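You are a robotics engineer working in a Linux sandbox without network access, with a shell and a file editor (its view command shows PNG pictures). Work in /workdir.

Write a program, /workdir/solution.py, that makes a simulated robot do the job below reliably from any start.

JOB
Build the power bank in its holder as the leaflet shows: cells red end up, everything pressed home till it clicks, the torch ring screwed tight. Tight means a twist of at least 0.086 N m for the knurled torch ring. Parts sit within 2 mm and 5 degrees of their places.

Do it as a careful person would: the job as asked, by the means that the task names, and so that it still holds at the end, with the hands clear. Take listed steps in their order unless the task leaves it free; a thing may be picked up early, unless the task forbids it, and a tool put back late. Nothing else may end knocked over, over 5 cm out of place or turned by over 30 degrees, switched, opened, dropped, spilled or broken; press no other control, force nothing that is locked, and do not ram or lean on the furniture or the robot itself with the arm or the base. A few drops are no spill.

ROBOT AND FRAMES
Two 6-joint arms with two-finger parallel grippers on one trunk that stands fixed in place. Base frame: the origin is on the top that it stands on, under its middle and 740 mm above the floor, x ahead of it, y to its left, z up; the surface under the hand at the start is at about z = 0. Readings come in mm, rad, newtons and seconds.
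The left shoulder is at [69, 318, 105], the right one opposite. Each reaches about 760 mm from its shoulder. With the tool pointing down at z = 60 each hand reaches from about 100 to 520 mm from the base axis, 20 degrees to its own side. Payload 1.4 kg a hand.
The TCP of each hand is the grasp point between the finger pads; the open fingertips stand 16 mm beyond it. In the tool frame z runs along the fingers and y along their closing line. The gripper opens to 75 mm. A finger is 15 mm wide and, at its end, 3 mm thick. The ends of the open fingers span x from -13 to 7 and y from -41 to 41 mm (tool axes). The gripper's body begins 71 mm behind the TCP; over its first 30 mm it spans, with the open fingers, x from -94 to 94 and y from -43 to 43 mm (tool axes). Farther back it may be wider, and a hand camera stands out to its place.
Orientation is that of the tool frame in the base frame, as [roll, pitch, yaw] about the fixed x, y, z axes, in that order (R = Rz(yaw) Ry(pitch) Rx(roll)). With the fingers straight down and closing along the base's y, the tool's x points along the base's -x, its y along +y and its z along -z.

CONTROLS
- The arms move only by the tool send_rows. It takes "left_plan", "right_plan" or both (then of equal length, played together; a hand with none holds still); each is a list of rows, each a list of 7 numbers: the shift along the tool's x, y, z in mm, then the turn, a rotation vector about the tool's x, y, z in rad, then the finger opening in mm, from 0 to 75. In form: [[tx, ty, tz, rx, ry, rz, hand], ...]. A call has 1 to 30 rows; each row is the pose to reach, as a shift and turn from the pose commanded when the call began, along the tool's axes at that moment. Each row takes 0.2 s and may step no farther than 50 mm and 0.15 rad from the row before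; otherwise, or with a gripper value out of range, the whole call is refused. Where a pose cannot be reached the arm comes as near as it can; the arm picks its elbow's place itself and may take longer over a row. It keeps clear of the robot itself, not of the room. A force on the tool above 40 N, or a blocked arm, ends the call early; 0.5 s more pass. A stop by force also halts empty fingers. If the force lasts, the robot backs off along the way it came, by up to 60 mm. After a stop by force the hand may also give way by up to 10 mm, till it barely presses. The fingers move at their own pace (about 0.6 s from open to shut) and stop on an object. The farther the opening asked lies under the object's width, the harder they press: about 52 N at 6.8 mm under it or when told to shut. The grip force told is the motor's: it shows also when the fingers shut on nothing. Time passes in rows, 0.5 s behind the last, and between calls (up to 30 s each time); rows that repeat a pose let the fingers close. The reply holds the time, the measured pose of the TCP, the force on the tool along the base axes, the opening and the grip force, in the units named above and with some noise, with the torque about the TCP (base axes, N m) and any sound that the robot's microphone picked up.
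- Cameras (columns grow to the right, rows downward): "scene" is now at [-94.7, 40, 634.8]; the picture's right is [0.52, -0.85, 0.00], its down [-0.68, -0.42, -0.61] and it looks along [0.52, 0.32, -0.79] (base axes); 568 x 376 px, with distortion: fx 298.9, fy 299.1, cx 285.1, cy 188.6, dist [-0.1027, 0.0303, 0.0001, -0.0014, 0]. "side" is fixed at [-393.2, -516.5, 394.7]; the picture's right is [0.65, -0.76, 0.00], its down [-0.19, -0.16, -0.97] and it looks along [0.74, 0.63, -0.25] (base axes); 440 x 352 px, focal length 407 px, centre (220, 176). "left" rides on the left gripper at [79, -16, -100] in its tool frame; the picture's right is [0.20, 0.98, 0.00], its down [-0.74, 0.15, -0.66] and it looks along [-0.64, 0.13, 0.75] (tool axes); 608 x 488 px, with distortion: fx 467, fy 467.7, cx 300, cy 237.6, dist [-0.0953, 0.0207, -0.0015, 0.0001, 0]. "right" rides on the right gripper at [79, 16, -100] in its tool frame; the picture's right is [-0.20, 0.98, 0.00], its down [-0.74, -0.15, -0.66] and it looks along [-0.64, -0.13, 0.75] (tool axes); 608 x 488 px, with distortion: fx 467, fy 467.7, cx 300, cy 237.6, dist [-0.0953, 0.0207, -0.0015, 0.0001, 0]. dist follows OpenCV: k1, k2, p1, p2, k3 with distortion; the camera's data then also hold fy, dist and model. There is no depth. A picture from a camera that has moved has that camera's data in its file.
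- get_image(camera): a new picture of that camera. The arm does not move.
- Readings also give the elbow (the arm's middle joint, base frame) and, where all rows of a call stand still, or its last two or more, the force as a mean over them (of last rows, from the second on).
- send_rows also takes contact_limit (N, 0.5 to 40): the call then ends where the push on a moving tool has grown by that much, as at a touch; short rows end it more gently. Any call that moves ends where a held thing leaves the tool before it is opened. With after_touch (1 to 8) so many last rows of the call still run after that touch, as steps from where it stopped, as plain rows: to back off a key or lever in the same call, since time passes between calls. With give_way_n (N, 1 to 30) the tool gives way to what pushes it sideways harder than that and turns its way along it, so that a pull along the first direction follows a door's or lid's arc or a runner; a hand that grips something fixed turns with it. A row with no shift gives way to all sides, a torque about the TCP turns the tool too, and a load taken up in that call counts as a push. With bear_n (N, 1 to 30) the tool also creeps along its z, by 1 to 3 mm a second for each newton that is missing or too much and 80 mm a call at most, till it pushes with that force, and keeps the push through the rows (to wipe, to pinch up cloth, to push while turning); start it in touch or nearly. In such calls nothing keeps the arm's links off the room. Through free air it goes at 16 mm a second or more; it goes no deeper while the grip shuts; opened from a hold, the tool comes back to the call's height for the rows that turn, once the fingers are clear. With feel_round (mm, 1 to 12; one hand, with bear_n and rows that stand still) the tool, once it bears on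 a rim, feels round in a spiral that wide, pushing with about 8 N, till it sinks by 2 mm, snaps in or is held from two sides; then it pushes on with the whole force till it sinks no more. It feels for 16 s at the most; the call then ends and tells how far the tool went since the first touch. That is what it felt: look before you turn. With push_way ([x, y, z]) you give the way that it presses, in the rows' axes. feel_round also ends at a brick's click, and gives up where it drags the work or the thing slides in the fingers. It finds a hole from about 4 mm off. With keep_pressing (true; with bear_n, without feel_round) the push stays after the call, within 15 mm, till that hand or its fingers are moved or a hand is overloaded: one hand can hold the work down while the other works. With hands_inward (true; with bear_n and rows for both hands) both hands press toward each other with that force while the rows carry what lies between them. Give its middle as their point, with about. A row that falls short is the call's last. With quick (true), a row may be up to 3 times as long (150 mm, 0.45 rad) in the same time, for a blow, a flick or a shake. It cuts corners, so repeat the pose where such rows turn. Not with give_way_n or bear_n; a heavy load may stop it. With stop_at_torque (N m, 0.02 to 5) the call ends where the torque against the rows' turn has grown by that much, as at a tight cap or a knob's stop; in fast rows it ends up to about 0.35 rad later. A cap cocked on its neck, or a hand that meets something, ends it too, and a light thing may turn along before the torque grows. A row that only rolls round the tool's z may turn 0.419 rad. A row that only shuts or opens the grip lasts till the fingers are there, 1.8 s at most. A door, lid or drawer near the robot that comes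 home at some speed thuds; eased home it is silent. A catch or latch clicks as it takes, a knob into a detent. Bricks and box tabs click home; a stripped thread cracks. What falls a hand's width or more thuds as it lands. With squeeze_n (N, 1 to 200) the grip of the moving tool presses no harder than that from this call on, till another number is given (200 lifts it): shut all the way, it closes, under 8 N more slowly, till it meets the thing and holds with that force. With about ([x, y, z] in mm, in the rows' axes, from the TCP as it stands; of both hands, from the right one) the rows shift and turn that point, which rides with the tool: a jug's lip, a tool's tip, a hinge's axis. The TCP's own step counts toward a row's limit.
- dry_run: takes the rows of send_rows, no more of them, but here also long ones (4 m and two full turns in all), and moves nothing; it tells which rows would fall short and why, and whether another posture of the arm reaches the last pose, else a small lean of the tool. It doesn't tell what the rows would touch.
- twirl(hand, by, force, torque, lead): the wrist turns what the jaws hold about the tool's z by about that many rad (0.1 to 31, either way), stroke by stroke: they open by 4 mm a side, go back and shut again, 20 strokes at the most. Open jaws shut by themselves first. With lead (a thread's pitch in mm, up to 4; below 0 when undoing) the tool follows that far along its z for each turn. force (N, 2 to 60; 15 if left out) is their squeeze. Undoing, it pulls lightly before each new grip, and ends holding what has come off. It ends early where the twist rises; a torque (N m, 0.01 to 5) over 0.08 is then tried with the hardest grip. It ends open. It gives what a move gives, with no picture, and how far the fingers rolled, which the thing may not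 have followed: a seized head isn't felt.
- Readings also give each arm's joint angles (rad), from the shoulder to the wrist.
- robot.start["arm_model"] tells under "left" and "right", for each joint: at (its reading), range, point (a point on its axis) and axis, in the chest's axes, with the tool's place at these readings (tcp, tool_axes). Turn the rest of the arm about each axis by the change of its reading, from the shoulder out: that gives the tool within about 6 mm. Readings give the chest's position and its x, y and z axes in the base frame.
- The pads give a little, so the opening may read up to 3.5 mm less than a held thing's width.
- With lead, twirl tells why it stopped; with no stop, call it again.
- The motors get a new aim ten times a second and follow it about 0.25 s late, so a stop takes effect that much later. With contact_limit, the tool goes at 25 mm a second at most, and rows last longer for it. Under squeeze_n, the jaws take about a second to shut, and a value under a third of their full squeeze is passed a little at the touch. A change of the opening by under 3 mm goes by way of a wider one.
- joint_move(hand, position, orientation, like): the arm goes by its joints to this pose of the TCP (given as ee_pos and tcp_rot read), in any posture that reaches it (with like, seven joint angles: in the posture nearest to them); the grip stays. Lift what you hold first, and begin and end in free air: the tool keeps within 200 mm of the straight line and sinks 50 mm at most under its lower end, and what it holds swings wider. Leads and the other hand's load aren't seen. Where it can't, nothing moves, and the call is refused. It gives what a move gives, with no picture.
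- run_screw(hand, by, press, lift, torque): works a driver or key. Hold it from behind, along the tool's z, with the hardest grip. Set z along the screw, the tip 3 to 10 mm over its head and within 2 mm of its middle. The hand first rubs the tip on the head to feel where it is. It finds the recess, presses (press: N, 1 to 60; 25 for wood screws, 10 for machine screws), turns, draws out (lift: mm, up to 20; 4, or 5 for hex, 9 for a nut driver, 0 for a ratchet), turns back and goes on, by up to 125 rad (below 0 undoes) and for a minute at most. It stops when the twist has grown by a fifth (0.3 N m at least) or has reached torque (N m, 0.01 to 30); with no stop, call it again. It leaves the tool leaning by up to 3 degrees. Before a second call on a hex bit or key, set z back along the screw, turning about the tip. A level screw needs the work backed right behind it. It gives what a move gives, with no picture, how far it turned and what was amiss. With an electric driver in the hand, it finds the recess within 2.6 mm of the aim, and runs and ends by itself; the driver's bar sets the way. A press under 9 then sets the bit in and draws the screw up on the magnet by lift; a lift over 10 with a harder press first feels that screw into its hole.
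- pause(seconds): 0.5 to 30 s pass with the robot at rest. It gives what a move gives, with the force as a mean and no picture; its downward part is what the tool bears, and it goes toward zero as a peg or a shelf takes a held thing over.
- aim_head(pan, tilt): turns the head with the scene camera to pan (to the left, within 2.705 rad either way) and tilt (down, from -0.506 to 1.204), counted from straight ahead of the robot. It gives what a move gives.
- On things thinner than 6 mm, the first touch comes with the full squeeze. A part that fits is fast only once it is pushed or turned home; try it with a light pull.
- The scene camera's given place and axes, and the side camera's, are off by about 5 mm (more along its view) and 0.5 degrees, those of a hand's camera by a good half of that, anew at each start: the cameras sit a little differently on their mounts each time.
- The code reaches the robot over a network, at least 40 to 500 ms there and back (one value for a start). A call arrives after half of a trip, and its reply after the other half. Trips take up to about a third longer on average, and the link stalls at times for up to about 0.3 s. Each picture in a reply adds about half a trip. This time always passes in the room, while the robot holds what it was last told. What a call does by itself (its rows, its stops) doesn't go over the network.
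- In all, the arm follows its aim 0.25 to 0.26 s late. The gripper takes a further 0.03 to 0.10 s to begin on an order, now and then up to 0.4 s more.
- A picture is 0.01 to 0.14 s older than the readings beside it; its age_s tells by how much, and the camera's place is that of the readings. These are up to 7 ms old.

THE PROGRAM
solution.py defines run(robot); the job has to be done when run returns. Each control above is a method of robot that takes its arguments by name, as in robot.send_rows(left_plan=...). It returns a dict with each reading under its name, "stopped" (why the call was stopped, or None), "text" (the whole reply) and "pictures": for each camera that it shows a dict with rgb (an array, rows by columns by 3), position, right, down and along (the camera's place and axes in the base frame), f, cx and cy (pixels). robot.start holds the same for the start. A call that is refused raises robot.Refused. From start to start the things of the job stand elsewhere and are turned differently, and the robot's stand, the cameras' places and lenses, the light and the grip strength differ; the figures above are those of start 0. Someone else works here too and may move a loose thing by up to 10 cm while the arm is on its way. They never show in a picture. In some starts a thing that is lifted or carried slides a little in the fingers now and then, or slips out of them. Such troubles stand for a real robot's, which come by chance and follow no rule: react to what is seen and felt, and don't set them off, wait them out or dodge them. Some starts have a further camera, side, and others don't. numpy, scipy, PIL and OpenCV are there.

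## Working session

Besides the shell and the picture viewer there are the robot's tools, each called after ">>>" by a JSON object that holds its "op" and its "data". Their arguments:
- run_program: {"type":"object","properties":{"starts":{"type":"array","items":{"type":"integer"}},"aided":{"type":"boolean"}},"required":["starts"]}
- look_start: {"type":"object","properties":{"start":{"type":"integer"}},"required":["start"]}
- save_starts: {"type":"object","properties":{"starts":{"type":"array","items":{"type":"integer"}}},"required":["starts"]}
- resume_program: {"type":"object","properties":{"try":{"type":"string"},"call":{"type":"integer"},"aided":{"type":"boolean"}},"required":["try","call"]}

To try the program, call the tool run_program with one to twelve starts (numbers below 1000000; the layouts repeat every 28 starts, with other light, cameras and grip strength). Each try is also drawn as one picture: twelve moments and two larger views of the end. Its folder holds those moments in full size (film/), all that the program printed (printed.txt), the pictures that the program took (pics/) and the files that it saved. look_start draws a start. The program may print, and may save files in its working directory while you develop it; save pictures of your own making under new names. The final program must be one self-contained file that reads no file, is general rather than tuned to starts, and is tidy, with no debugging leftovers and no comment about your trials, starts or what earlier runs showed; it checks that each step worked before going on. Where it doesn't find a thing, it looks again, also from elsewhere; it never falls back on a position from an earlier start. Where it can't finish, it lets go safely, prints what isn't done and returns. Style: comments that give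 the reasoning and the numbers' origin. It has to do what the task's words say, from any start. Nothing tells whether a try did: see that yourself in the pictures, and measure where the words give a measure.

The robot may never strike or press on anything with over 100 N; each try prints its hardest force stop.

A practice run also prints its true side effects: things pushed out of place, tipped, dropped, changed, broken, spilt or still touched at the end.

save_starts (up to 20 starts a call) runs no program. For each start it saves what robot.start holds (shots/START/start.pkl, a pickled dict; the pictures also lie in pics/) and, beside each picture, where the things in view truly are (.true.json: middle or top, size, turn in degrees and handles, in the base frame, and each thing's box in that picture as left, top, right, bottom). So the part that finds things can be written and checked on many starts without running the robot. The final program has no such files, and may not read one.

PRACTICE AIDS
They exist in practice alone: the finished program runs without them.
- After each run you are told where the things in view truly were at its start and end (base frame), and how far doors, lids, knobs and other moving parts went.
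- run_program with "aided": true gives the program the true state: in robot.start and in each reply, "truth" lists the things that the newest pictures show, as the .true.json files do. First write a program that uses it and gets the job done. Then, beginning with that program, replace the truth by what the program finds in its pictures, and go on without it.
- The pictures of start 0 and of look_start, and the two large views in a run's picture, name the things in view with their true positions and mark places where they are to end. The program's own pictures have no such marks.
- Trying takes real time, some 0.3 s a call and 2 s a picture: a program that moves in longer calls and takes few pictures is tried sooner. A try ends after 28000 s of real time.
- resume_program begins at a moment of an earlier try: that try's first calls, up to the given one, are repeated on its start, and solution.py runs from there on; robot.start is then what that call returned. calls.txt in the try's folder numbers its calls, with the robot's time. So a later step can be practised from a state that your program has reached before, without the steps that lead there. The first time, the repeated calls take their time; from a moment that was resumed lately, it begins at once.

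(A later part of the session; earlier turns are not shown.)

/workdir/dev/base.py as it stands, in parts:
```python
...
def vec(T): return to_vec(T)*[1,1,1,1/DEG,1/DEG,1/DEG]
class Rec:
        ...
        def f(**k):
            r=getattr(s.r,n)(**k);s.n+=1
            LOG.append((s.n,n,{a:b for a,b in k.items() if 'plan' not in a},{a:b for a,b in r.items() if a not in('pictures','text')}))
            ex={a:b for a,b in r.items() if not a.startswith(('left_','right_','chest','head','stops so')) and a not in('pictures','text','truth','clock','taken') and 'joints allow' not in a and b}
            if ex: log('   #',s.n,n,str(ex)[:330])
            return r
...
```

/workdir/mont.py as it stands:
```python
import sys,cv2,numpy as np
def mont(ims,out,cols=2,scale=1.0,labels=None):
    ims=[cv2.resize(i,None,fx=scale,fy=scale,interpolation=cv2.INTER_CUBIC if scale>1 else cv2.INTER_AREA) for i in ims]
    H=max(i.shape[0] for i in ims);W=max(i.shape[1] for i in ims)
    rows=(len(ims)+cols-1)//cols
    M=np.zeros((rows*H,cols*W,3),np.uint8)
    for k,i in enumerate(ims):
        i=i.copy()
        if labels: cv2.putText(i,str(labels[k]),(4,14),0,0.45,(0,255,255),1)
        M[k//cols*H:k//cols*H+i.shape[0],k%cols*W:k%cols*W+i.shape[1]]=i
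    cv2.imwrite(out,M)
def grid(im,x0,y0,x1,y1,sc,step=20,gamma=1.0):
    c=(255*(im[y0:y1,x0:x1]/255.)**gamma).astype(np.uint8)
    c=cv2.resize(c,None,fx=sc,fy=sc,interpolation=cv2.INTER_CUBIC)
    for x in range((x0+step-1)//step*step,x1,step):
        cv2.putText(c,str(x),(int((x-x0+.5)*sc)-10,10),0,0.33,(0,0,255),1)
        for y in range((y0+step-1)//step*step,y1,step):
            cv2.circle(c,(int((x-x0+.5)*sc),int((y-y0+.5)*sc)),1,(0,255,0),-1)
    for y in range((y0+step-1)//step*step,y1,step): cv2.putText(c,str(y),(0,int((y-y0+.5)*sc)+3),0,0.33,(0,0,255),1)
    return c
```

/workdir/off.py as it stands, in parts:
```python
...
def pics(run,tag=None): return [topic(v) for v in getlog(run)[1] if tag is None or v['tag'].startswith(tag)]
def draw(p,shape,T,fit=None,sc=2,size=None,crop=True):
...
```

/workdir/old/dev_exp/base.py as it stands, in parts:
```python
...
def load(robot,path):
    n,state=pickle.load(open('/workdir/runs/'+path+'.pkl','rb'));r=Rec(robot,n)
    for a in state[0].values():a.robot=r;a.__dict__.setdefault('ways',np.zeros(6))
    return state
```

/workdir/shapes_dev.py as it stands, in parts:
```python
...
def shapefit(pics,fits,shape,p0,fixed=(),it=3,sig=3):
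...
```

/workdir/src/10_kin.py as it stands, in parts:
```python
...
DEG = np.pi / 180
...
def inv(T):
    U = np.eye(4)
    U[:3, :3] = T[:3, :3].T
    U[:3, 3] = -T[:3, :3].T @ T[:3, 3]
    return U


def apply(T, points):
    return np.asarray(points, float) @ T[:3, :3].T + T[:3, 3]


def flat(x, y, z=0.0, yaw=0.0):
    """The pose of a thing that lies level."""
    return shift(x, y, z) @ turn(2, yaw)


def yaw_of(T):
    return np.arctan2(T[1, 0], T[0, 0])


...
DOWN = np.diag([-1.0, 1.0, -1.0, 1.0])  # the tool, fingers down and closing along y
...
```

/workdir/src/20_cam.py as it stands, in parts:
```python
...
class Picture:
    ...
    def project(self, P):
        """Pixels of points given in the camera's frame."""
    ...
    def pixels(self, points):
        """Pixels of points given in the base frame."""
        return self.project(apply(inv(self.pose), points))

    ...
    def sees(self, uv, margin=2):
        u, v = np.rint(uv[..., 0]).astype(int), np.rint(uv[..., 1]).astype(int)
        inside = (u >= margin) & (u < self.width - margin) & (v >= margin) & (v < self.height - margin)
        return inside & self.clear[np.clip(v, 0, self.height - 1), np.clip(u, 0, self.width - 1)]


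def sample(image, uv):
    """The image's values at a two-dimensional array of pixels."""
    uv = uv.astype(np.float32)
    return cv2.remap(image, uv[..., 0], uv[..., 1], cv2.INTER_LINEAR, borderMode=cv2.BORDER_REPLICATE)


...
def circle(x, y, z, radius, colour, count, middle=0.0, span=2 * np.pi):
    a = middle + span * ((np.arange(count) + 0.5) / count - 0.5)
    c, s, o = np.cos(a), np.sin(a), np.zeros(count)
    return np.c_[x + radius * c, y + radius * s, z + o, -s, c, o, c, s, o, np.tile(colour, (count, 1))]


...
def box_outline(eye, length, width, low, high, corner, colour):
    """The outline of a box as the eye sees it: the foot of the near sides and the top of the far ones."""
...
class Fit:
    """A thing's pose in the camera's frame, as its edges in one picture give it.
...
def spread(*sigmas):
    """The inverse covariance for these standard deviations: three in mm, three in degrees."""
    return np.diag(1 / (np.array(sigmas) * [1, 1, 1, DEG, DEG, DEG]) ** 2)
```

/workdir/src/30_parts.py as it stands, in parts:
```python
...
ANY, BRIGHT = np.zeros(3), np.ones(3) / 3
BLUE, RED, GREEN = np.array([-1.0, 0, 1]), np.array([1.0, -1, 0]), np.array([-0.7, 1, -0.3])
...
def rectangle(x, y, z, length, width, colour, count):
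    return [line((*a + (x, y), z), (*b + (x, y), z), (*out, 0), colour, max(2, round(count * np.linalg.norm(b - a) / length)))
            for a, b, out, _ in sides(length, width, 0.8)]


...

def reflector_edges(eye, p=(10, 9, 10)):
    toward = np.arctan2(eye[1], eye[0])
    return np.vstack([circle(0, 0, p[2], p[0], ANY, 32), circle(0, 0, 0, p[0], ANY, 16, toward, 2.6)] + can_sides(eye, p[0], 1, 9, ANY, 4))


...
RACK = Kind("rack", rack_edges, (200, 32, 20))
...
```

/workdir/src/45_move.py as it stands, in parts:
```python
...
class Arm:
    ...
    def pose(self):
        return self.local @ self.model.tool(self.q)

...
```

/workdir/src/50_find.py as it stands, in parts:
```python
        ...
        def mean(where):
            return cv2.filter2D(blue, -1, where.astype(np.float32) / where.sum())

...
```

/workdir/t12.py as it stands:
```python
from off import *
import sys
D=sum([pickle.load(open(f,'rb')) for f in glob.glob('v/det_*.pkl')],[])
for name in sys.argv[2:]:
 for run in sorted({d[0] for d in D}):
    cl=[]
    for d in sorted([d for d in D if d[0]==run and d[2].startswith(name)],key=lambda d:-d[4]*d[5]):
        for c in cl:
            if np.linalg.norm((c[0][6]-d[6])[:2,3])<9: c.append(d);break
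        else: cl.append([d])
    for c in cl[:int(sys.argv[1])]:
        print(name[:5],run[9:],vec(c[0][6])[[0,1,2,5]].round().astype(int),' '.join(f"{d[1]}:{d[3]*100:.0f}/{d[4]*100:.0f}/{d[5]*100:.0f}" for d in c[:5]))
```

```bash
cd /workdir && python3 t12.py 3 rack tray | cut -c1-90; python3 t12.py 12 cell | cut -c1-80; python3 t12.py 5 refl | cut -c1-90; cat > t10.py <<'E'
from off import *
import sys
Q=pics(sys.argv[1],'survey');sel=eval(sys.argv[2])
mont([Q[i].rgb[::-1,::-1,::-1] for i in sel],'v/a.png',int(sys.argv[3]),float(sys.argv[4]),list(sel))
E
python3 t10.py 021_start44 "range(30)" 6 0.5
```

```text
rack 1 [ 272 -259  -19  100] 27:72/82/72 26:71/74/74 19:46/80/46 11:51/65/49 2:56/56/47
rack 1 [ 189 -259  -19   85] 26:62/67/67 27:66/64/64 1:64/63/63 2:67/37/37
rack 1 [ 269 -250   -9  100] 24:45/76/49 12:46/68/44 13:48/69/38
rack 24 [335 208 -11  93] 6:73/82/75 11:60/89/56 8:62/81/61 27:56/78/56 26:40/82/45
rack 24 [259 341 -18  94] 8:57/74/55 30:77/62/62 10:78/60/60 13:80/57/57 27:45/75/42
rack 24 [333 247  -8  93] 6:52/67/50 11:54/67/47 7:51/54/38 28:52/45/31 9:40/37/24
rack 33 [250 165  -2  88] 7:84/86/85 25:58/86/56 8:62/78/58 24:61/67/54 6:53/75/48
rack 33 [320 177  -4  96] 22:77/80/75 25:82/71/71 3:45/70/46 9:48/69/39 4:37/43/18
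rack 33 [247 129  -5  88] 8:50/78/46 7:72/55/51 23:37/58/27 24:51/42/35 6:40/40/30
rack 44 [257  69  -6  83] 22:76/87/77 7:80/74/74 4:72/72/62 21:60/72/56 3:37/98/39
rack 44 [179 131  -3  92] 4:78/75/69 21:79/73/70 26:47/91/53 8:86/69/69 23:85/69/69
rack 44 [183  89  -5  92] 24:51/72/45 8:64/60/53 23:61/64/48 21:66/49/47 6:56/50/45
rack 55 [ 256 -310  -12   91] 29:67/76/76 2:68/75/75 4:68/64/62 3:53/71/53 15:46/59/37
rack 55 [ 347 -344  -13   97] 29:65/72/72 5:51/69/51
rack 55 [ 344 -330  -13   97] 26:50/71/53 10:62/67/55 9:71/55/53
tray 1 [646   8 -14  88] 4:58/70/60
tray 1 [391 118  -6  91] 14:52/78/53
tray 1 [ 448 -668    3    2] 7:47/78/50
tray 24 [292 -14  -4  91] 25:36/90/50
tray 24 [444 615 -12 179] 15:44/85/49
tray 24 [409 635 -10  89] 14:59/69/56
tray 33 [430 668 -19 179] 0:57/75/61
tray 33 [648 398 -11  91] 2:61/65/65 19:55/65/65 20:65/54/54 21:59/44/43
tray 33 [644 485  -4  91] 19:56/62/62 18:42/51/51 2:63/50/50
tray 44 [535 363  -6  91] 1:54/65/65 25:50/43/43
tray 44 [ 207 -310   -6   90] 5:56/65/65
tray 44 [ 591  189   -8 -179] 7:48/82/50 23:43/74/40
tray 55 [459  78   9   1] 1:61/85/72
tray 55 [463  58   2   3] 20:54/89/57 6:63/58/57
tray 55 [654 -82  -8  90] 6:48/76/61
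cell 1 [ 283 -334    5    0] 12:65/100/100 11:61/96/96 24:61/91/91 6:41/78/70 1:
cell 1 [ 198 -169    5    0] 5:64/96/96 27:57/82/82 1:49/71/71 26:43/62/62 2:46/
cell 1 [ 276 -294    4    0] 12:60/95/95 19:59/95/95 11:57/93/93 24:57/86/86 27:
cell 1 [ 262 -210    4    0] 27:61/93/93 13:68/88/88 19:55/83/71 1:54/71/71 26:4
cell 1 [ 357 -341    2    0] 19:57/91/91 11:58/88/88 24:55/80/80 7:44/100/57 12:
cell 1 [ 269 -248    5    0] 27:62/91/91 11:55/94/84 19:60/80/80 1:54/66/66 26:4
cell 1 [ 194 -210    5    0] 5:55/96/84 27:56/80/80 1:48/70/70 26:45/62/62 2:44/
cell 1 [ 191 -249    5    0] 27:57/82/82 1:48/70/70 26:44/55/55 2:45/50/50
cell 1 [ 371 -136    1    0] 6:61/100/57 13:62/100/57 18:49/100/57 3:44/46/46 2:
cell 1 [ 188 -289    4    0] 27:51/64/64 2:41/46/46 1:37/38/38 26:32/27/27
cell 1 [379  96   8   0] 17:20/50/50 17:16/23/23
cell 1 [380 169   8   0] 17:21/48/48 17:17/25/25
cell 24 [264 298   6   0] 10:56/100/100 16:62/96/96 8:52/93/93 30:58/93/93 11:47
cell 24 [338 124   7   0] 27:68/100/100 8:72/100/57 7:30/94/54 6:34/88/50 26:19/
cell 24 [256 382   7   0] 31:62/100/100 13:52/84/84 16:59/82/82 14:45/77/77 30:5
cell 24 [260 343   6   0] 16:65/98/98 30:52/95/95 8:54/91/91 13:54/91/91 14:38/9
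cell 24 [253 422   7   0] 31:64/98/98 13:51/86/86 2:53/80/80 23:49/79/79 30:51/7
cell 24 [138 207   2   0] 25:60/95/95 8:57/80/80 10:51/69/61 27:28/80/36
cell 24 [338 208   8   0] 11:54/79/79 10:60/100/57 6:45/71/71 28:17/91/36 7:19/6
cell 24 [338 166   6   0] 8:70/100/57 7:23/88/50 6:38/61/61 26:18/36/36
cell 24 [457 448   6   0] 14:54/75/75 11:40/50/50 12:20/62/36 24:36/45/45 2:34/3
cell 24 [546 246   6   0] 9:28/43/43 7:25/36/36 28:25/36/36 26:23/25/25
cell 24 [403 566  11   0] 22:26/41/41 2:28/38/38
cell 24 [407 635  10   0] 22:25/39/39 2:28/30/30
cell 33 [250 248   6   0] 8:58/98/98 22:57/98/98 11:56/95/95 26:63/95/95 3:52/84
cell 33 [102 120   2   0] 23:55/96/96 6:54/93/93 24:55/89/89 8:53/70/70
cell 33 [244 207   5   0] 24:57/89/89 22:51/86/86 6:42/100/66 8:56/100/57 7:40/6
cell 33 [193 225   3   0] 24:55/88/88 6:54/82/82 8:53/80/80 25:37/69/61 22:20/94
cell 33 [251 214   5   0] 26:62/88/88 11:30/95/34
cell 33 [317 223  11   0] 9:56/80/80 22:38/100/57 8:18/100/18
cell 33 [199 233  -1   0] 11:49/80/80 26:51/80/80
cell 33 [412 349   3   0] 3:52/100/57 9:38/100/57 10:45/100/50 21:42/70/70 20:36
cell 33 [393  71   5   0] 7:27/100/57 25:51/100/57 22:45/75/75
cell 33 [321 139   5   0] 8:68/100/57 25:30/91/52 7:21/81/46 4:39/59/59 22:42/59
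cell 33 [317 179   5   0] 8:62/100/57 4:42/70/70 22:27/76/57 9:39/81/52 3:37/69/
cell 33 [126 298   3   0] 15:42/80/64 11:45/71/71 14:46/68/68 30:45/62/62
cell 44 [439 351   1   0] 27:66/100/100 2:50/80/80 28:36/100/57 11:34/100/38 1:3
cell 44 [259  72   4   0] 4:49/98/98 8:34/100/57 9:68/100/57 24:62/100/57 23:39/
cell 44 [180 210   8   0] 4:61/89/89 10:55/80/80 9:58/79/79 6:52/75/75 21:51/75/
cell 44 [177 168   6   0] 21:55/89/89 9:54/88/88 24:55/84/84 26:57/84/84 6:56/80
cell 44 [ 34 121   3   0] 6:55/86/86 21:55/80/80 9:42/69/48
cell 44 [84 82  5  0] 9:52/84/84 6:49/100/57 21:51/100/57 5:41/66/66 4:43/73/57
cell 44 [263 110   6   0] 9:38/91/70 4:45/100/57 24:55/100/57 6:49/75/75 23:32/9
cell 44 [251  29   4   0] 21:38/92/64 8:43/100/57 9:70/100/57 23:42/100/57 7:23/
cell 44 [478  81   3   0] 23:35/69/59 3:27/100/27 7:24/29/29 22:24/27/27
cell 44 [ -5 218   4   0] 6:35/72/38
cell 44 [538 392   3   0] 2:36/45/45 1:27/34/34 25:18/21/21
cell 44 [532 318   5   0] 1:21/34/34 2:30/34/34 25:26/30/30
cell 55 [ 177 -468    0    0] 11:54/96/96 25:49/84/84 24:44/95/66 14:49/77/77 15
cell 55 [ 252 -259    8    0] 3:58/89/89 5:46/69/62 21:32/67/57 2:46/61/61 29:40
cell 55 [ 252 -217    9    0] 3:57/88/88 2:46/71/71 5:45/70/70 21:37/59/59 29:40
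cell 55 [ 253 -338    6    0] 10:45/88/88 26:51/88/88 15:50/82/82 9:35/66/66 2:2
cell 55 [ 251 -302    5    0] 26:53/88/88 9:40/77/77 3:33/100/39 2:37/48/48 29:3
cell 55 [ 338 -335    3    0] 26:41/100/68 10:33/100/57 9:26/100/55 22:18/66/38 
cell 55 [ 335 -292    2    0] 10:42/82/82 9:30/100/57 21:24/65/46 5:37/48/48 8:1
cell 55 [ 347 -415    5    0] 26:49/82/82 15:46/77/77 10:26/100/57 9:29/52/52 4:
cell 55 [ 348 -205    1    0] 9:42/84/68 21:34/100/57 7:26/97/55 5:35/38/38 29:3
cell 55 [ 343 -371    3    0] 10:25/100/57 26:45/75/75 15:40/84/57 21:42/48/48 2
cell 55 [417  11   8   0] 5:24/50/50 5:16/25/25
cell 55 [631 -53  11   0] 20:24/50/50 6:24/32/32
refl 1 [ 250 -414   -3    0] 11:100/93/93 10:69/98/84 21:91/79/79 24:98/79/79 7:90/70/70
refl 1 [ 251 -306  -13  -14] 19:96/91/91
refl 1 [ 379 -118  -18  -16] 13:97/88/88
refl 1 [ 239 -259  -24    5] 19:94/80/80
refl 1 [452 -25   8   0] 4:97/79/79 18:100/75/75 3:84/71/71 13:92/64/64
refl 24 [335 249  -5   0] 10:100/100/100 9:99/87/82 11:100/79/79 28:100/77/77 6:87/73/73
refl 24 [333 288  -4   0] 13:100/100/100 30:100/100/86 11:100/84/84 10:100/79/79 9:100/73/
refl 24 [619  89   1   0] 6:86/93/93 7:91/88/88
refl 24 [240 293 -19   0] 13:99/91/91 30:99/88/88
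refl 24 [357 175 -20   0] 8:99/88/88
refl 33 [245 169  -6   0] 8:100/100/100 7:100/71/71 24:95/50/50 6:89/46/46
refl 33 [427 477   9   0] 10:98/100/100 27:99/100/100 0:80/84/84 20:100/75/75 2:99/71/71
refl 33 [308 256 -10   0] 22:100/100/100 9:99/71/71 26:69/65/43
refl 33 [332 134 -25  -1] 8:100/98/98
refl 33 [327 188 -24   0] 8:100/98/98
refl 44 [184  50  -9   0] 5:100/100/100 9:100/100/100 8:100/75/75 21:99/71/71 23:99/71/71
refl 44 [183  91  -6   0] 9:100/100/100 5:100/88/88 24:100/88/88 4:99/71/71 6:97/71/71
refl 44 [265 149  -5   0] 10:100/100/100 4:100/100/86 26:98/81/77 24:100/73/73 7:99/71/71
refl 44 [355 367  15   0] 12:99/100/100 28:99/100/100 2:99/100/86 13:99/89/89 27:80/55/50
refl 44 [249 -11 -11   0] 22:100/100/100 7:100/100/86 21:97/54/54 6:91/52/52
refl 55 [ 430 -572  -18    2] 10:87/93/93 8:78/51/46 9:79/48/48 22:81/48/48
refl 55 [ 171 -457  -23    0] 26:100/93/93
refl 55 [ 193 -436  -29    5] 11:97/88/88
refl 55 [ 451 -115    3    0] 7:99/86/86 20:94/75/75 21:99/71/71
refl 55 [ 180 -453  -23    0] 15:100/79/79
```

View /workdir/v/a.png

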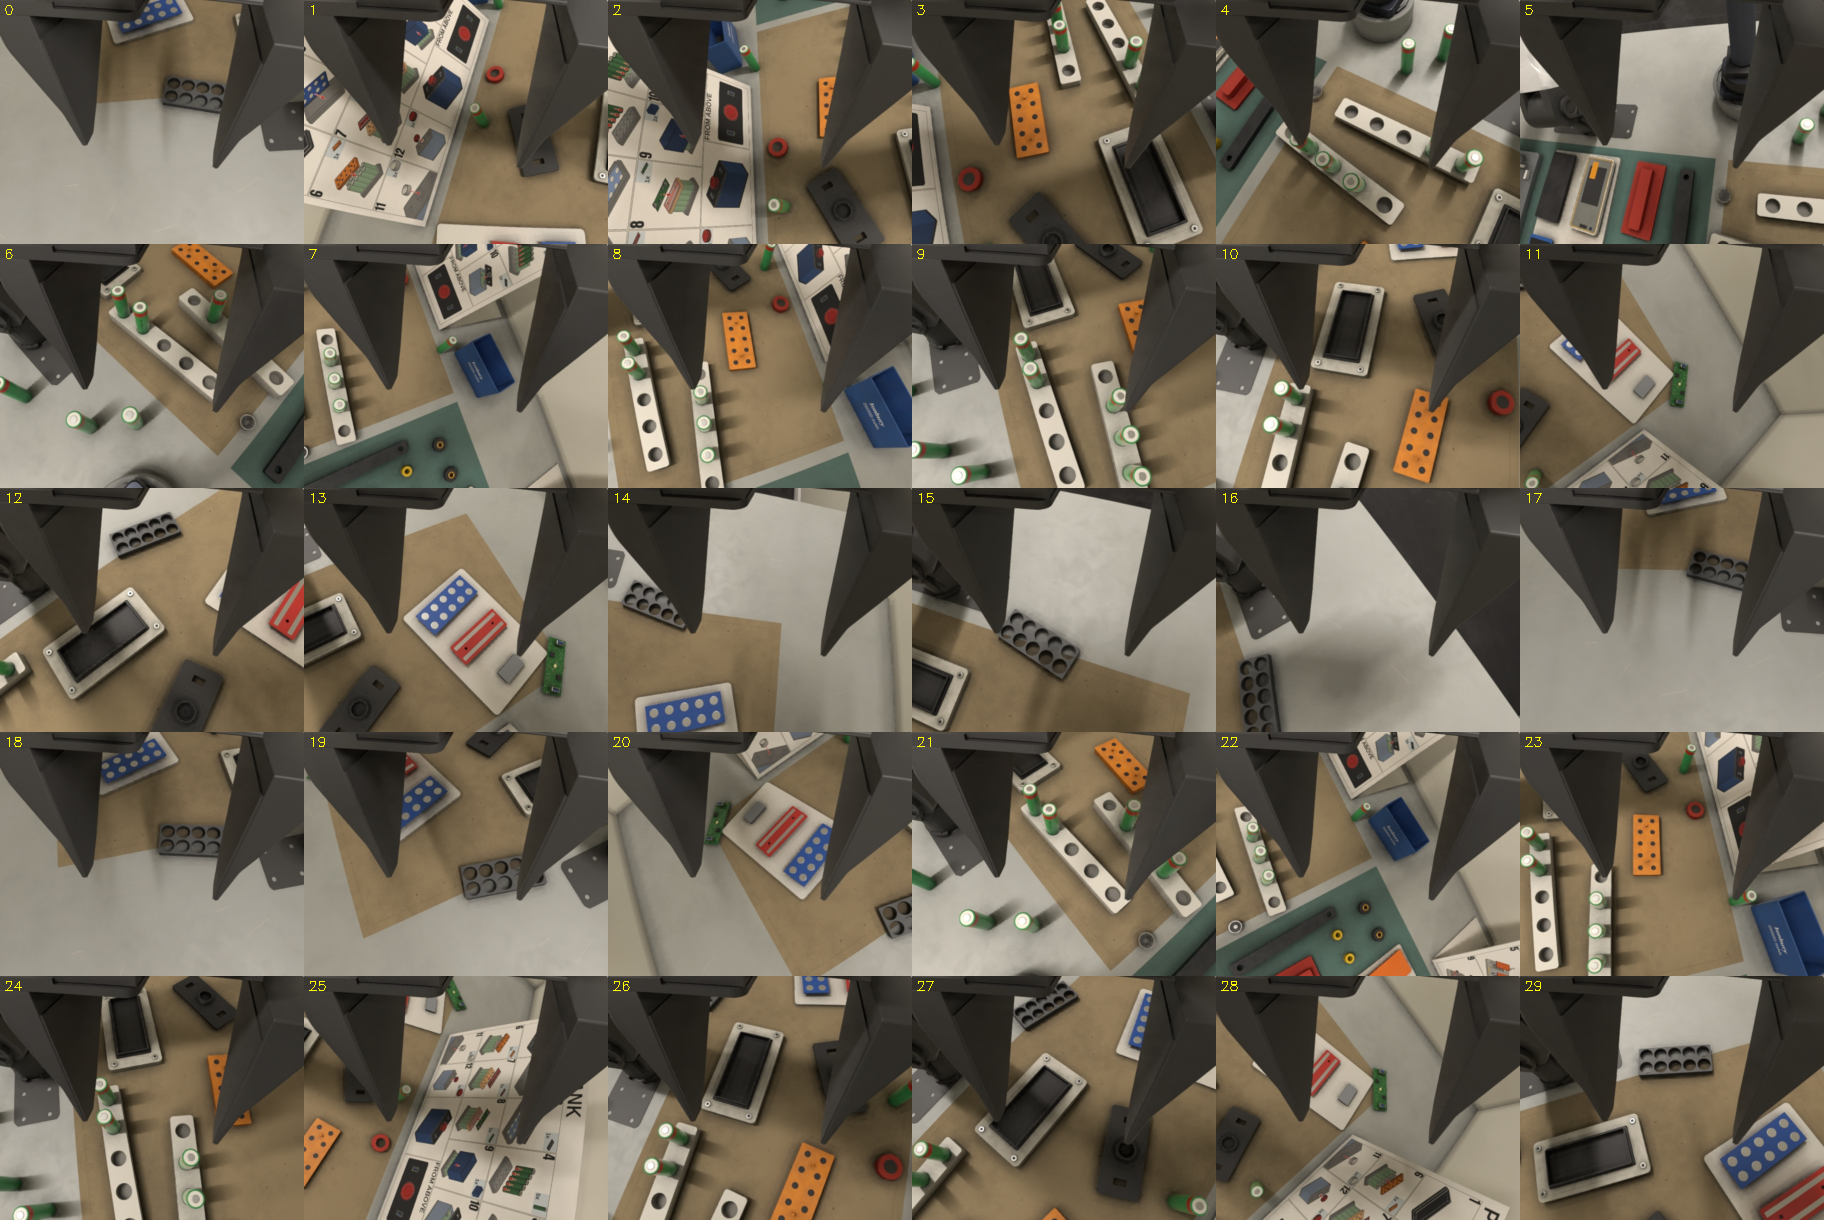

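```bash
cd /workdir && cat > t13.py <<'E'
from off import *
D=sum([pickle.load(open(f,'rb')) for f in glob.glob('v/det_*.pkl')],[])
R={'020_start1':(245,-415),'020_start24':(170,352),'021_start33':(402,136),'021_start44':(176,-19),'021_start55':(125,-384)}
ims=[];lab=[];PP={r:pics(r,'survey') for r in R}
for r,xy in R.items():
    for i,p in enumerate(PP[r]):
        uv=p.pixels([(*xy,5)])
        if p.sees(uv,20)[0] and apply(inv(p.pose),[(*xy,5)])[0,2]>50:
            c=[d for d in D if d[0]==r and d[1]==i and d[2]=='reflector' and np.linalg.norm(d[6][:2,3]-xy)<15]
            im=cv2.getRectSubPix(p.rgb[:,:,::-1].copy(),(70,70),tuple(uv[0].tolist()));ims.append(im);lab.append(f"{r[9:]}:{i} "+(f"{c[0][3]*100:.0f}/{c[0][4]*100:.0f}" if c else ''))
mont(ims,'v/a.png',10,2.2,lab)
for name,k,p0 in(('rack',RACK,(200,32,16,9.6)),):
    ds=sorted([d for d in D if d[2]==name],key=lambda d:-d[5])[:14]
    ps=[PP[d[0]][d[1]] for d in ds]
    for H in(12,14,16,18,20):
        fs=[Fit(p,lambda e:k.edges(e,(198,32,H,9.6)),inv(p.pose)@d[6],spread(15,15,15,1,1,3)) for p,d in zip(ps,ds)]
        print(H,np.mean([f.share for f in fs]),np.median([(p.pose@f.pose)[2,3] for p,f in zip(ps,fs)]))
    q,fs=shapefit(ps,fs,k.edges,p0,it=5);print([(p.pose@f.pose)[2,3].round() for p,f in zip(ps,fs)])
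# tray rectified
ims=[]
for r,i in(('020_start1',0),('021_start44',13),('020_start24',22),('021_start55',6)):
    p=PP[r][i];d=max([d for d in D if d[0]==r and d[1]==i and d[2].startswith('red')],key=lambda d:d[5]);T=flat(*d[6][:2,3],9,yaw_of(d[6])+2*DEG)
    y,x=np.meshgrid(np.arange(-130,130,.5),np.arange(-90,90,.5));uv=p.pixels(apply(T,np.stack([x,y,0*x],-1)));ims.append(sample(p.rgb,uv)[:,:,::-1].copy())
mont(ims,'v/b.png',2,1)
E
python3 t13.py
```

```text
12 0.6874860690217439 5.356629415967291
14 0.7056921364327258 3.324212201322297
16 0.709947451073433 2.42316108026489
18 0.7149848970509627 0.6665051787707625
20 0.7158372704504589 -0.84059444835259
rack_edges [199.8   30.48  18.34   9.74] +- [0.09 0.05 0.21 0.02] mad 0.19 share [0.77 0.69 0.77 0.88 0.78 0.88 0.69 0.93 0.74 0.83 0.91 0.88 0.94 0.85]
[np.float64(2.0), np.float64(-2.0), np.float64(-2.0), np.float64(-2.0), np.float64(-2.0), np.float64(-8.0), np.float64(-34.0), np.float64(-3.0), np.float64(-6.0), np.float64(-7.0), np.float64(-1.0), np.float64(-2.0), np.float64(-1.0), np.float64(-2.0)]
```

View /workdir/v/a.png

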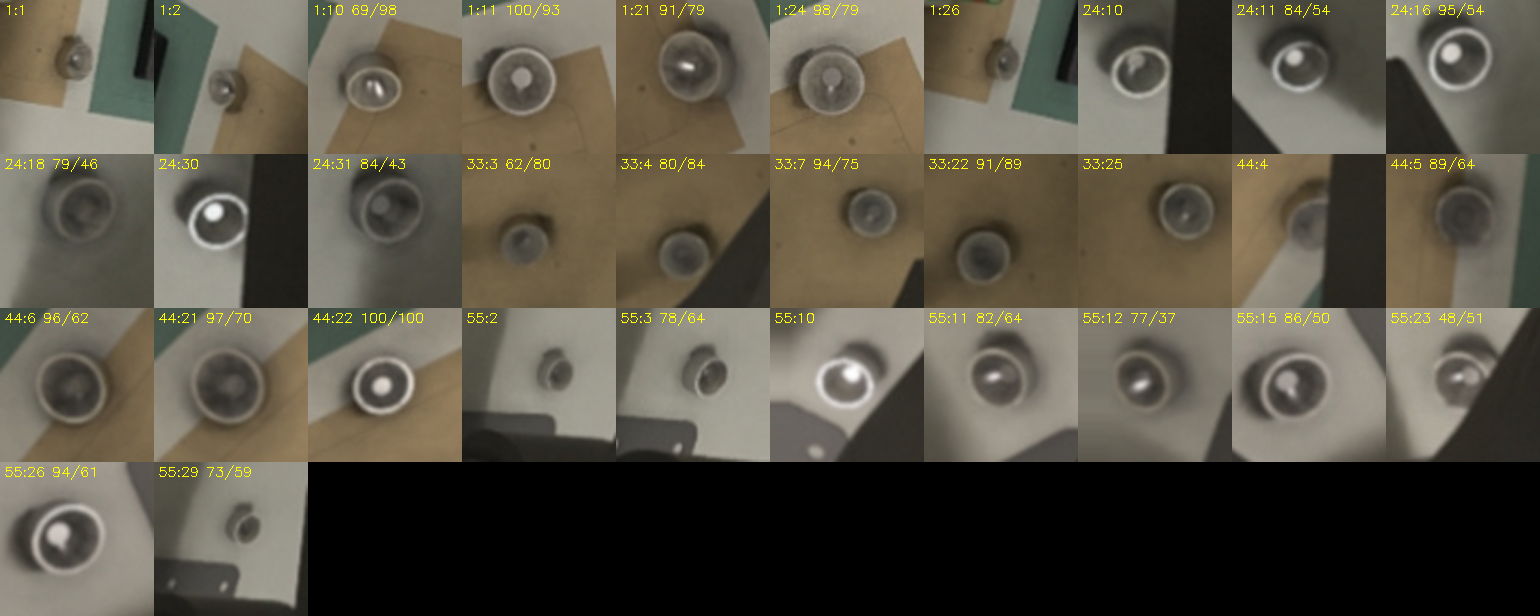

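View /workdir/v/b.png

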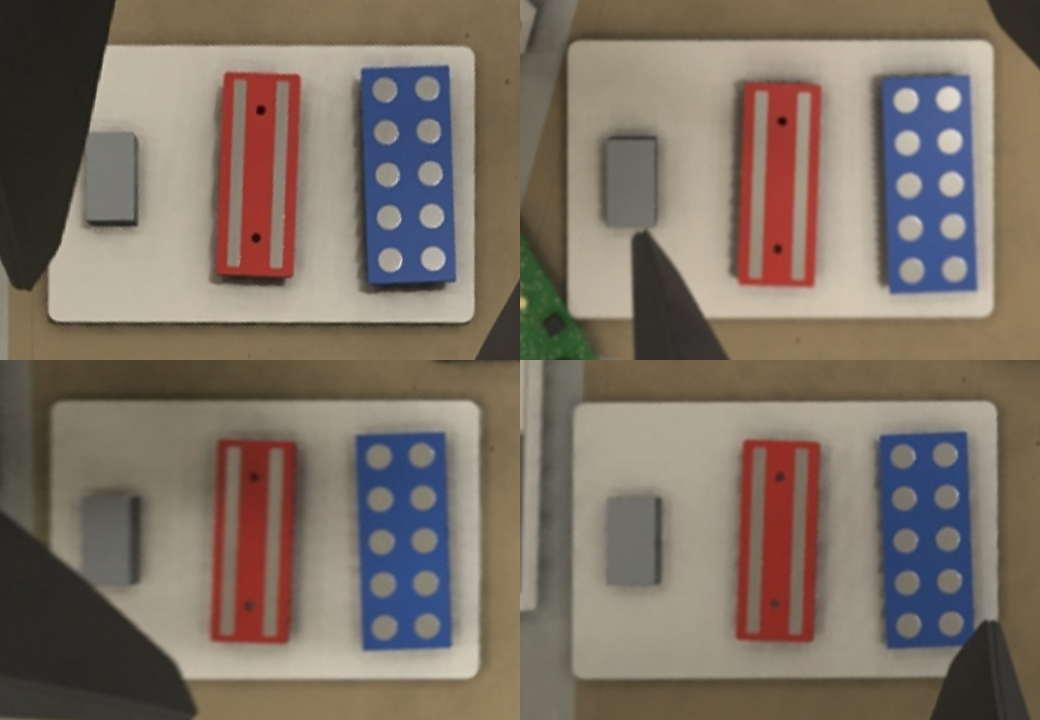

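```bash
cd /workdir && cat > t14.py <<'E'
from off import *
for r in('018_start0','019_start0'):
  P=pics(r);print(r,[(i,p.v['tag']) for i,p in enumerate(P) if 'fit' not in p.v or 'ref' in p.v['tag'] or 'ring' in p.v['tag']])
E
python3 t14.py; grep -A45 "=== reflector" runs/019_start0/log.txt | grep -v nudge | sed -E 's/lag \[[^]]*\]//; s/ sd .*//; s/ +/ /g' | cut -c1-130
```

```text
018_start0 [(73, 'reflector'), (74, 'reflector'), (75, 'heldreflector'), (77, 'heldreflector'), (79, 'heldreflector'), (81, 'heldreflector'), (83, 'heldreflector'), (85, 'heldreflector'), (87, 'heldreflector'), (89, 'heldreflector'), (91, 'heldreflector'), (93, 'heldreflector'), (95, 'heldreflector'), (97, 'heldreflector'), (99, 'heldreflector'), (101, 'heldreflector'), (103, 'heldreflector'), (105, 'checkreflector'), (107, 'checkreflector'), (108, 'ring'), (109, 'ring'), (110, 'heldring'), (112, 'heldring'), (114, 'heldring'), (116, 'heldring'), (117, 'pre'), (118, 'post'), (119, 'post')]
019_start0 [(9, 'asleeve'), (11, 'asleeve'), (13, 'asleeve'), (15, 'asleeve'), (17, 'asleeve'), (30, 'acover'), (32, 'acover'), (34, 'acover'), (36, 'acover'), (38, 'acover'), (40, 'acover'), (42, 'acover'), (43, 'reflector'), (44, 'reflector'), (45, 'heldreflector'), (47, 'heldreflector'), (49, 'heldreflector'), (51, 'heldreflector'), (53, 'heldreflector'), (54, 'rel'), (55, 'rel'), (57, 'checkreflector'), (59, 'arefl'), (61, 'arefl'), (63, 'arefl'), (65, 'arefl'), (66, 'ring'), (67, 'ring'), (68, 'heldring'), (70, 'heldring'), (72, 'heldring'), (74, 'heldring'), (75, 'pre'), (77, 'heldring'), (79, 'heldring')]
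=== reflector
see reflector 0.52 [547.53 172.19 7.56 -0.63 -1.79 -14.9 ]
see reflector 0.25 [552.21 174.17 4.97 -0.03 0.09 -15.05]
lined 5 [-12.67 5.98 -0.72]
at [-18.11 -5.94 -66.34 -2.63 -4.95 0.46]
 # 205 send_rows {'stopped': 'stopped in row 1 (left hand): the force on the tool passed its limit at 40 N (the readings are from 
width 0.1 39.8
 # 206 send_rows {'stops so far': '1, the hardest at 40 N'}
held 0.07 [-5.67 0.72 5.46 0.33 -0.78 0.15] 0.1
 # 208 send_rows {'stops so far': '1, the hardest at 40 N'}
 # 209 send_rows {'stops so far': '1, the hardest at 40 N'}
ref 0.13 10 [ 0.55 0.87 -1.29 -0. -0.02 0.45]
held 0.0 [-0. 0. 0. 0. -0. 0.] 0.1
 # 211 send_rows {'stops so far': '1, the hardest at 40 N'}
 # 212 send_rows {'stops so far': '1, the hardest at 40 N'}
 # 213 send_rows {'stops so far': '1, the hardest at 40 N'}
 # 214 send_rows {'stops so far': '1, the hardest at 40 N'}
 # 215 send_rows {'stops so far': '1, the hardest at 40 N'}
 # 216 send_rows {'stops so far': '1, the hardest at 40 N'}
lined 5 [0.18 3.23 0.34]
ref 0.15 11 [-0.28 0.09 0.35 -0. 0.01 -0.1 ]
held 0.0 [-0. 0. 0. 0. -0. 0.] 0.1
 # 218 send_rows {'stops so far': '1, the hardest at 40 N'}
 # 219 send_rows {'stops so far': '1, the hardest at 40 N'}
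 # 220 send_rows {'stops so far': '1, the hardest at 40 N'}
 # 221 send_rows {'stops so far': '1, the hardest at 40 N'}
 # 222 send_rows {'stops so far': '1, the hardest at 40 N'}
```

```bash
cd /workdir && cat > t14.py <<'E'
from off import *
P=pics('018_start0');ims=[];sel=[74,75,79,83,103,105,109,110,116,117,118,119]
for i in sel:
    p=P[i];T=p.v['fit'] if 'fit' in p.v else T
    uv=p.project(apply(T,[(0,0,3)]))[0];im=cv2.getRectSubPix(p.rgb[:,:,::-1].copy(),(170,170),tuple(uv.tolist()))[::-1,::-1];ims.append((255*(im/255.)**.7).astype(np.uint8))
mont(ims,'v/a.png',4,2.2,sel)
E
python3 t14.py
```

```text
(no output)
```

View /workdir/v/a.png

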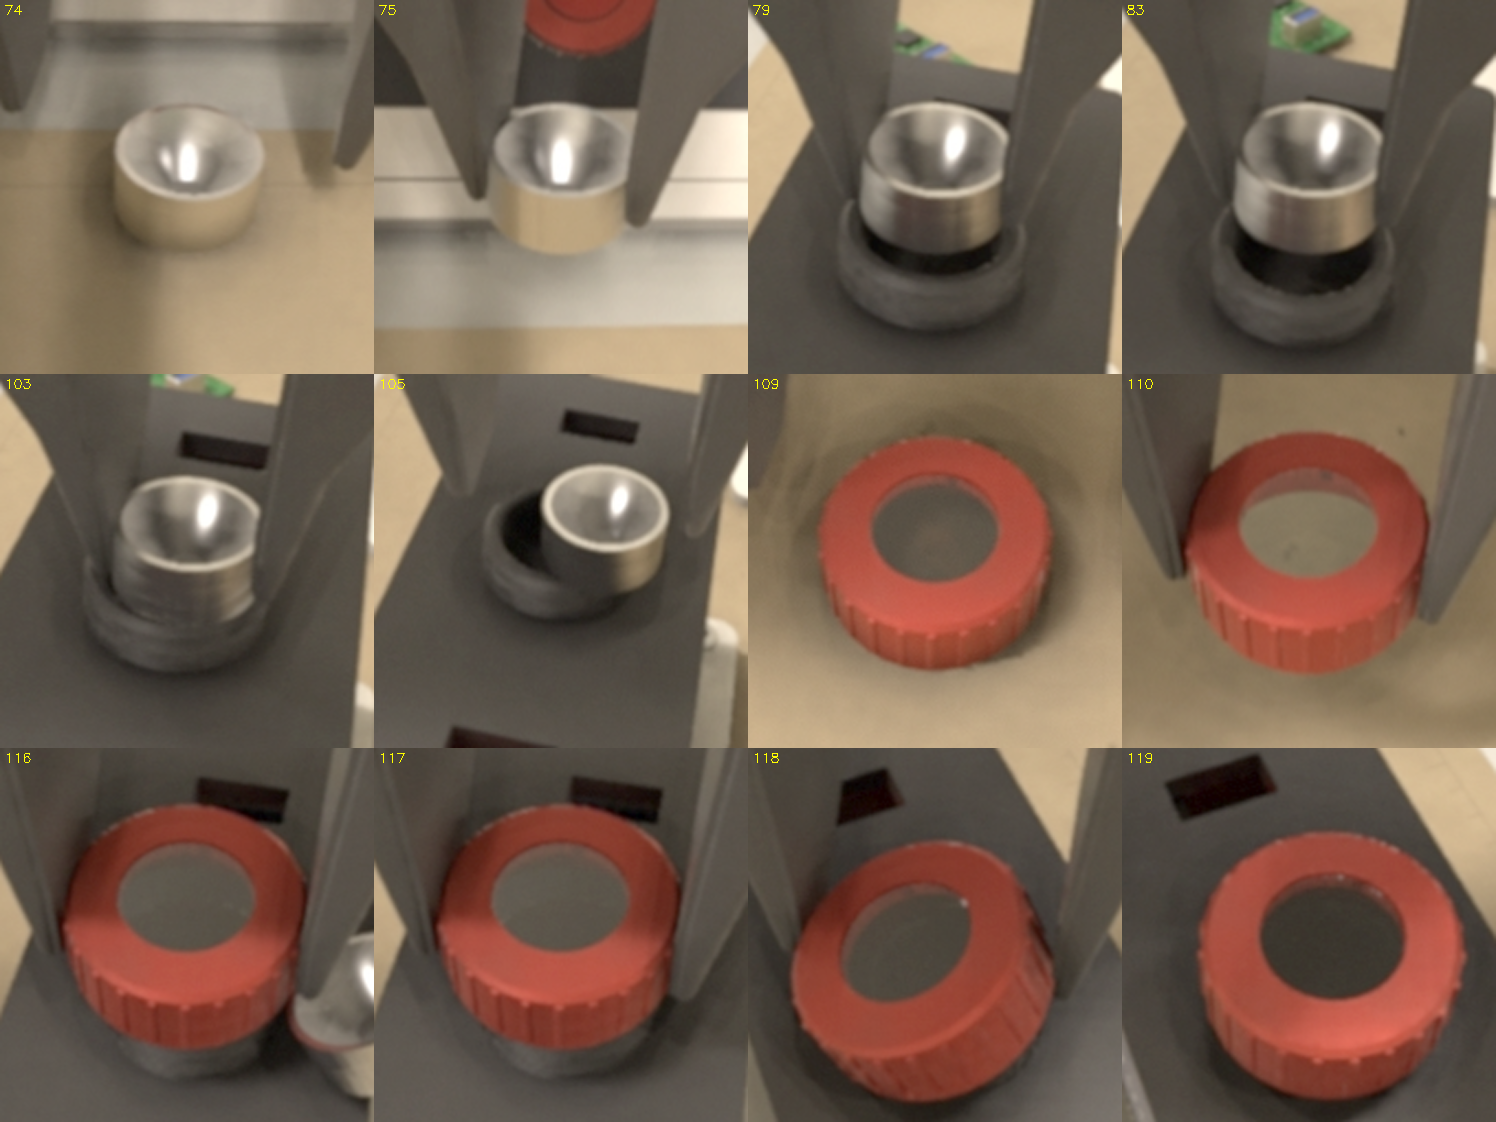

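```bash
cd /workdir && cat > t14.py <<'E'
from off import *
P=pics('018_start0');print([(i,p.v['tag']) for i,p in enumerate(P) if 'cover' in p.v['tag']])
def refl(eye,p):
    return np.vstack([circle(0,0,10,p[0],4*BRIGHT,32),circle(0,0,10,p[1],-4*BRIGHT,32),circle(0,0,10-p[2],p[3],ANY,16,np.arctan2(eye[1],eye[0]),2.4)])
ps=[P[i] for i in(73,74,75,77,79,83,89,103)]
fs=[Fit(p,lambda e:refl(e,(10,8.9,10,10)),p.v['fit'],spread(5,5,5,3,3,1)) for p in ps]
q,fs=shapefit(ps,fs,refl,(10,8.9,10,10),fixed=[0],it=5)
for p,f in zip(ps,fs): print(vec(p.v['mount']@f.pose@DOWN),vec(p.pose@f.pose),p.v['width'])
ims=[draw(p,lambda e:refl(e,q),f.pose,f,size=300) for p,f in list(zip(ps,fs))[:5]]
mont(ims,'v/b.png',5,1)
ims=[];sel=[i for i,p in enumerate(P) if 'cover' in p.v['tag']]
for i in sel[:3]+sel[-1:]:
    p=P[i];f=Fit(p,cover_edges,p.v['fit'],spread(3,3,3,1,1,3));p.rgb=(255*(p.rgb/255.)**.6).astype(np.uint8);ims.append(draw(p,cover_edges,f.pose,f,size=600))
mont(ims,'v/a.png',2,1)
E
python3 t14.py
```

```text
[(62, 'cover'), (63, 'cover'), (64, 'heldcover'), (66, 'heldcover'), (68, 'heldcover'), (70, 'heldcover'), (72, 'checkcover')]
refl [10.    8.58  9.5   9.74] +- [0.   0.02 0.08 0.06] mad 0.15 share [0.68 0.51 0.82 0.94 0.96 0.94 0.94 0.81]
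[ 0.53  0.21 60.06  0.77 17.54  1.85] [550.21 168.44   0.56  -0.43   0.03 -16.77] 41.8
[ 7.37 -1.93 30.81 -0.3  20.95 -6.08] [551.61 164.74  -0.81  -0.67   1.61  -9.36] 41.8
[ 3.2   0.15 18.11 -0.54 17.38 -0.91] [549.78 165.26  42.78  -0.29  -0.7  -14.45] 17.9
[ 3.64  0.06 17.55 -0.74 17.63 -3.49] [316.09 328.91 109.49   1.09  -2.61  93.51] 17.9
[ 3.65  0.11 17.54  0.3  17.77  6.18] [316.27 330.14 109.78   1.6   -2.12  84.04] 17.9
[  3.77   0.    17.41  -1.49  17.72 -10.33] [316.63 328.84 113.6   -3.03  -0.38 100.05] 17.9
[ 3.69 -0.03 17.49  0.25 17.69  0.27] [316.56 326.65 112.23  -3.45  -0.33  89.38] 17.9
[  3.57  -0.08  17.66  -3.35  17.48 -21.73] [317.95 328.12 105.54  -1.34   0.9  111.45] 18.0
```

View /workdir/v/a.png

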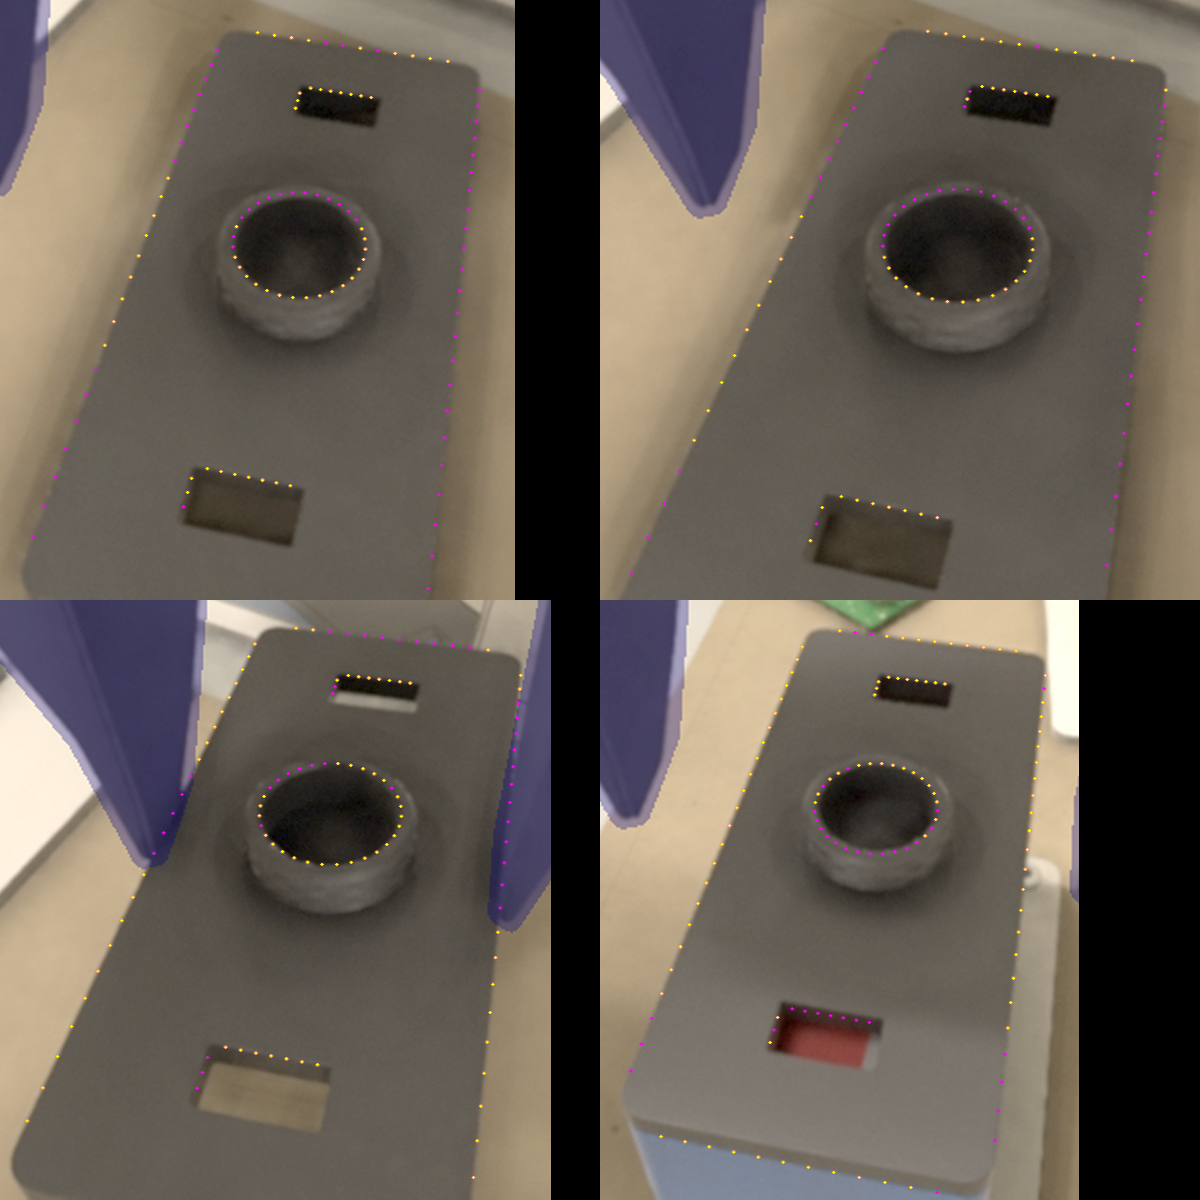

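```bash
cd /workdir && cat > t14.py <<'E'
from off import *
P=pics('018_start0')
def cov(eye,p):
    L, W, lo, hi, ux, ul, uw, r, nz,ro,rz = p
    edges = box_outline(eye, L, W, lo, hi, 5, BLUE-2*BRIGHT)
    for x in (-ux, ux):
        edges += rectangle(x, 0, hi, ul, uw, ANY, 3)
    return np.vstack(edges + [circle(0, 0, nz, r, -3 * BRIGHT, 32)])
p0=(115.8, 52.8, 6, 9, 40, 8, 15.5, 10.3, 17,12.8,16.5)
ps=[P[i] for i in(62,63,64,66,72)];Ts=[p.v['fit'] for p in ps]
D=sum([pickle.load(open(f,'rb')) for f in glob.glob('v/det_*.pkl')],[]);PP={}
for d in D:
    if d[2]=='cover' and d[5]>.7:
        if d[0] not in PP: PP[d[0]]=pics(d[0],'survey')
        p=PP[d[0]][d[1]];ps.append(p);Ts.append(inv(p.pose)@d[6])
fs=[Fit(p,lambda e:cov(e,p0),T,spread(5,5,5,1,1,3)) for p,T in zip(ps,Ts)]
q,fs=shapefit(ps,fs,cov,p0,fixed=[0,3],it=6)
print(np.array([(p.pose@f.pose)[2,3] for p,f in zip(ps,fs)]))
for p in ps:p.rgb=(255*(p.rgb/255.)**.6).astype(np.uint8)
mont([draw(p,lambda e:cov(e,q),f.pose,f,size=400) for p,f in list(zip(ps,fs))[1:9]],'v/a.png',4,1)
E
python3 t14.py
```

```text
cov [115.8   52.64   3.78   9.    40.06   8.53  15.86  10.04  16.45  12.8   16.5 ] +- [0.   0.05 0.1  0.   0.02 0.02 0.04 0.01 0.03 3.   3.  ] mad 0.15 share [0.87 0.84 0.88 0.93 0.89 0.9  0.98 0.96 0.95 0.95 1.   0.93 0.88 0.93]
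[ 2.05  2.1  40.74 97.81 88.88  2.83  2.27  5.67  3.02  2.4   0.83 -2.69  1.04 -2.09]
```

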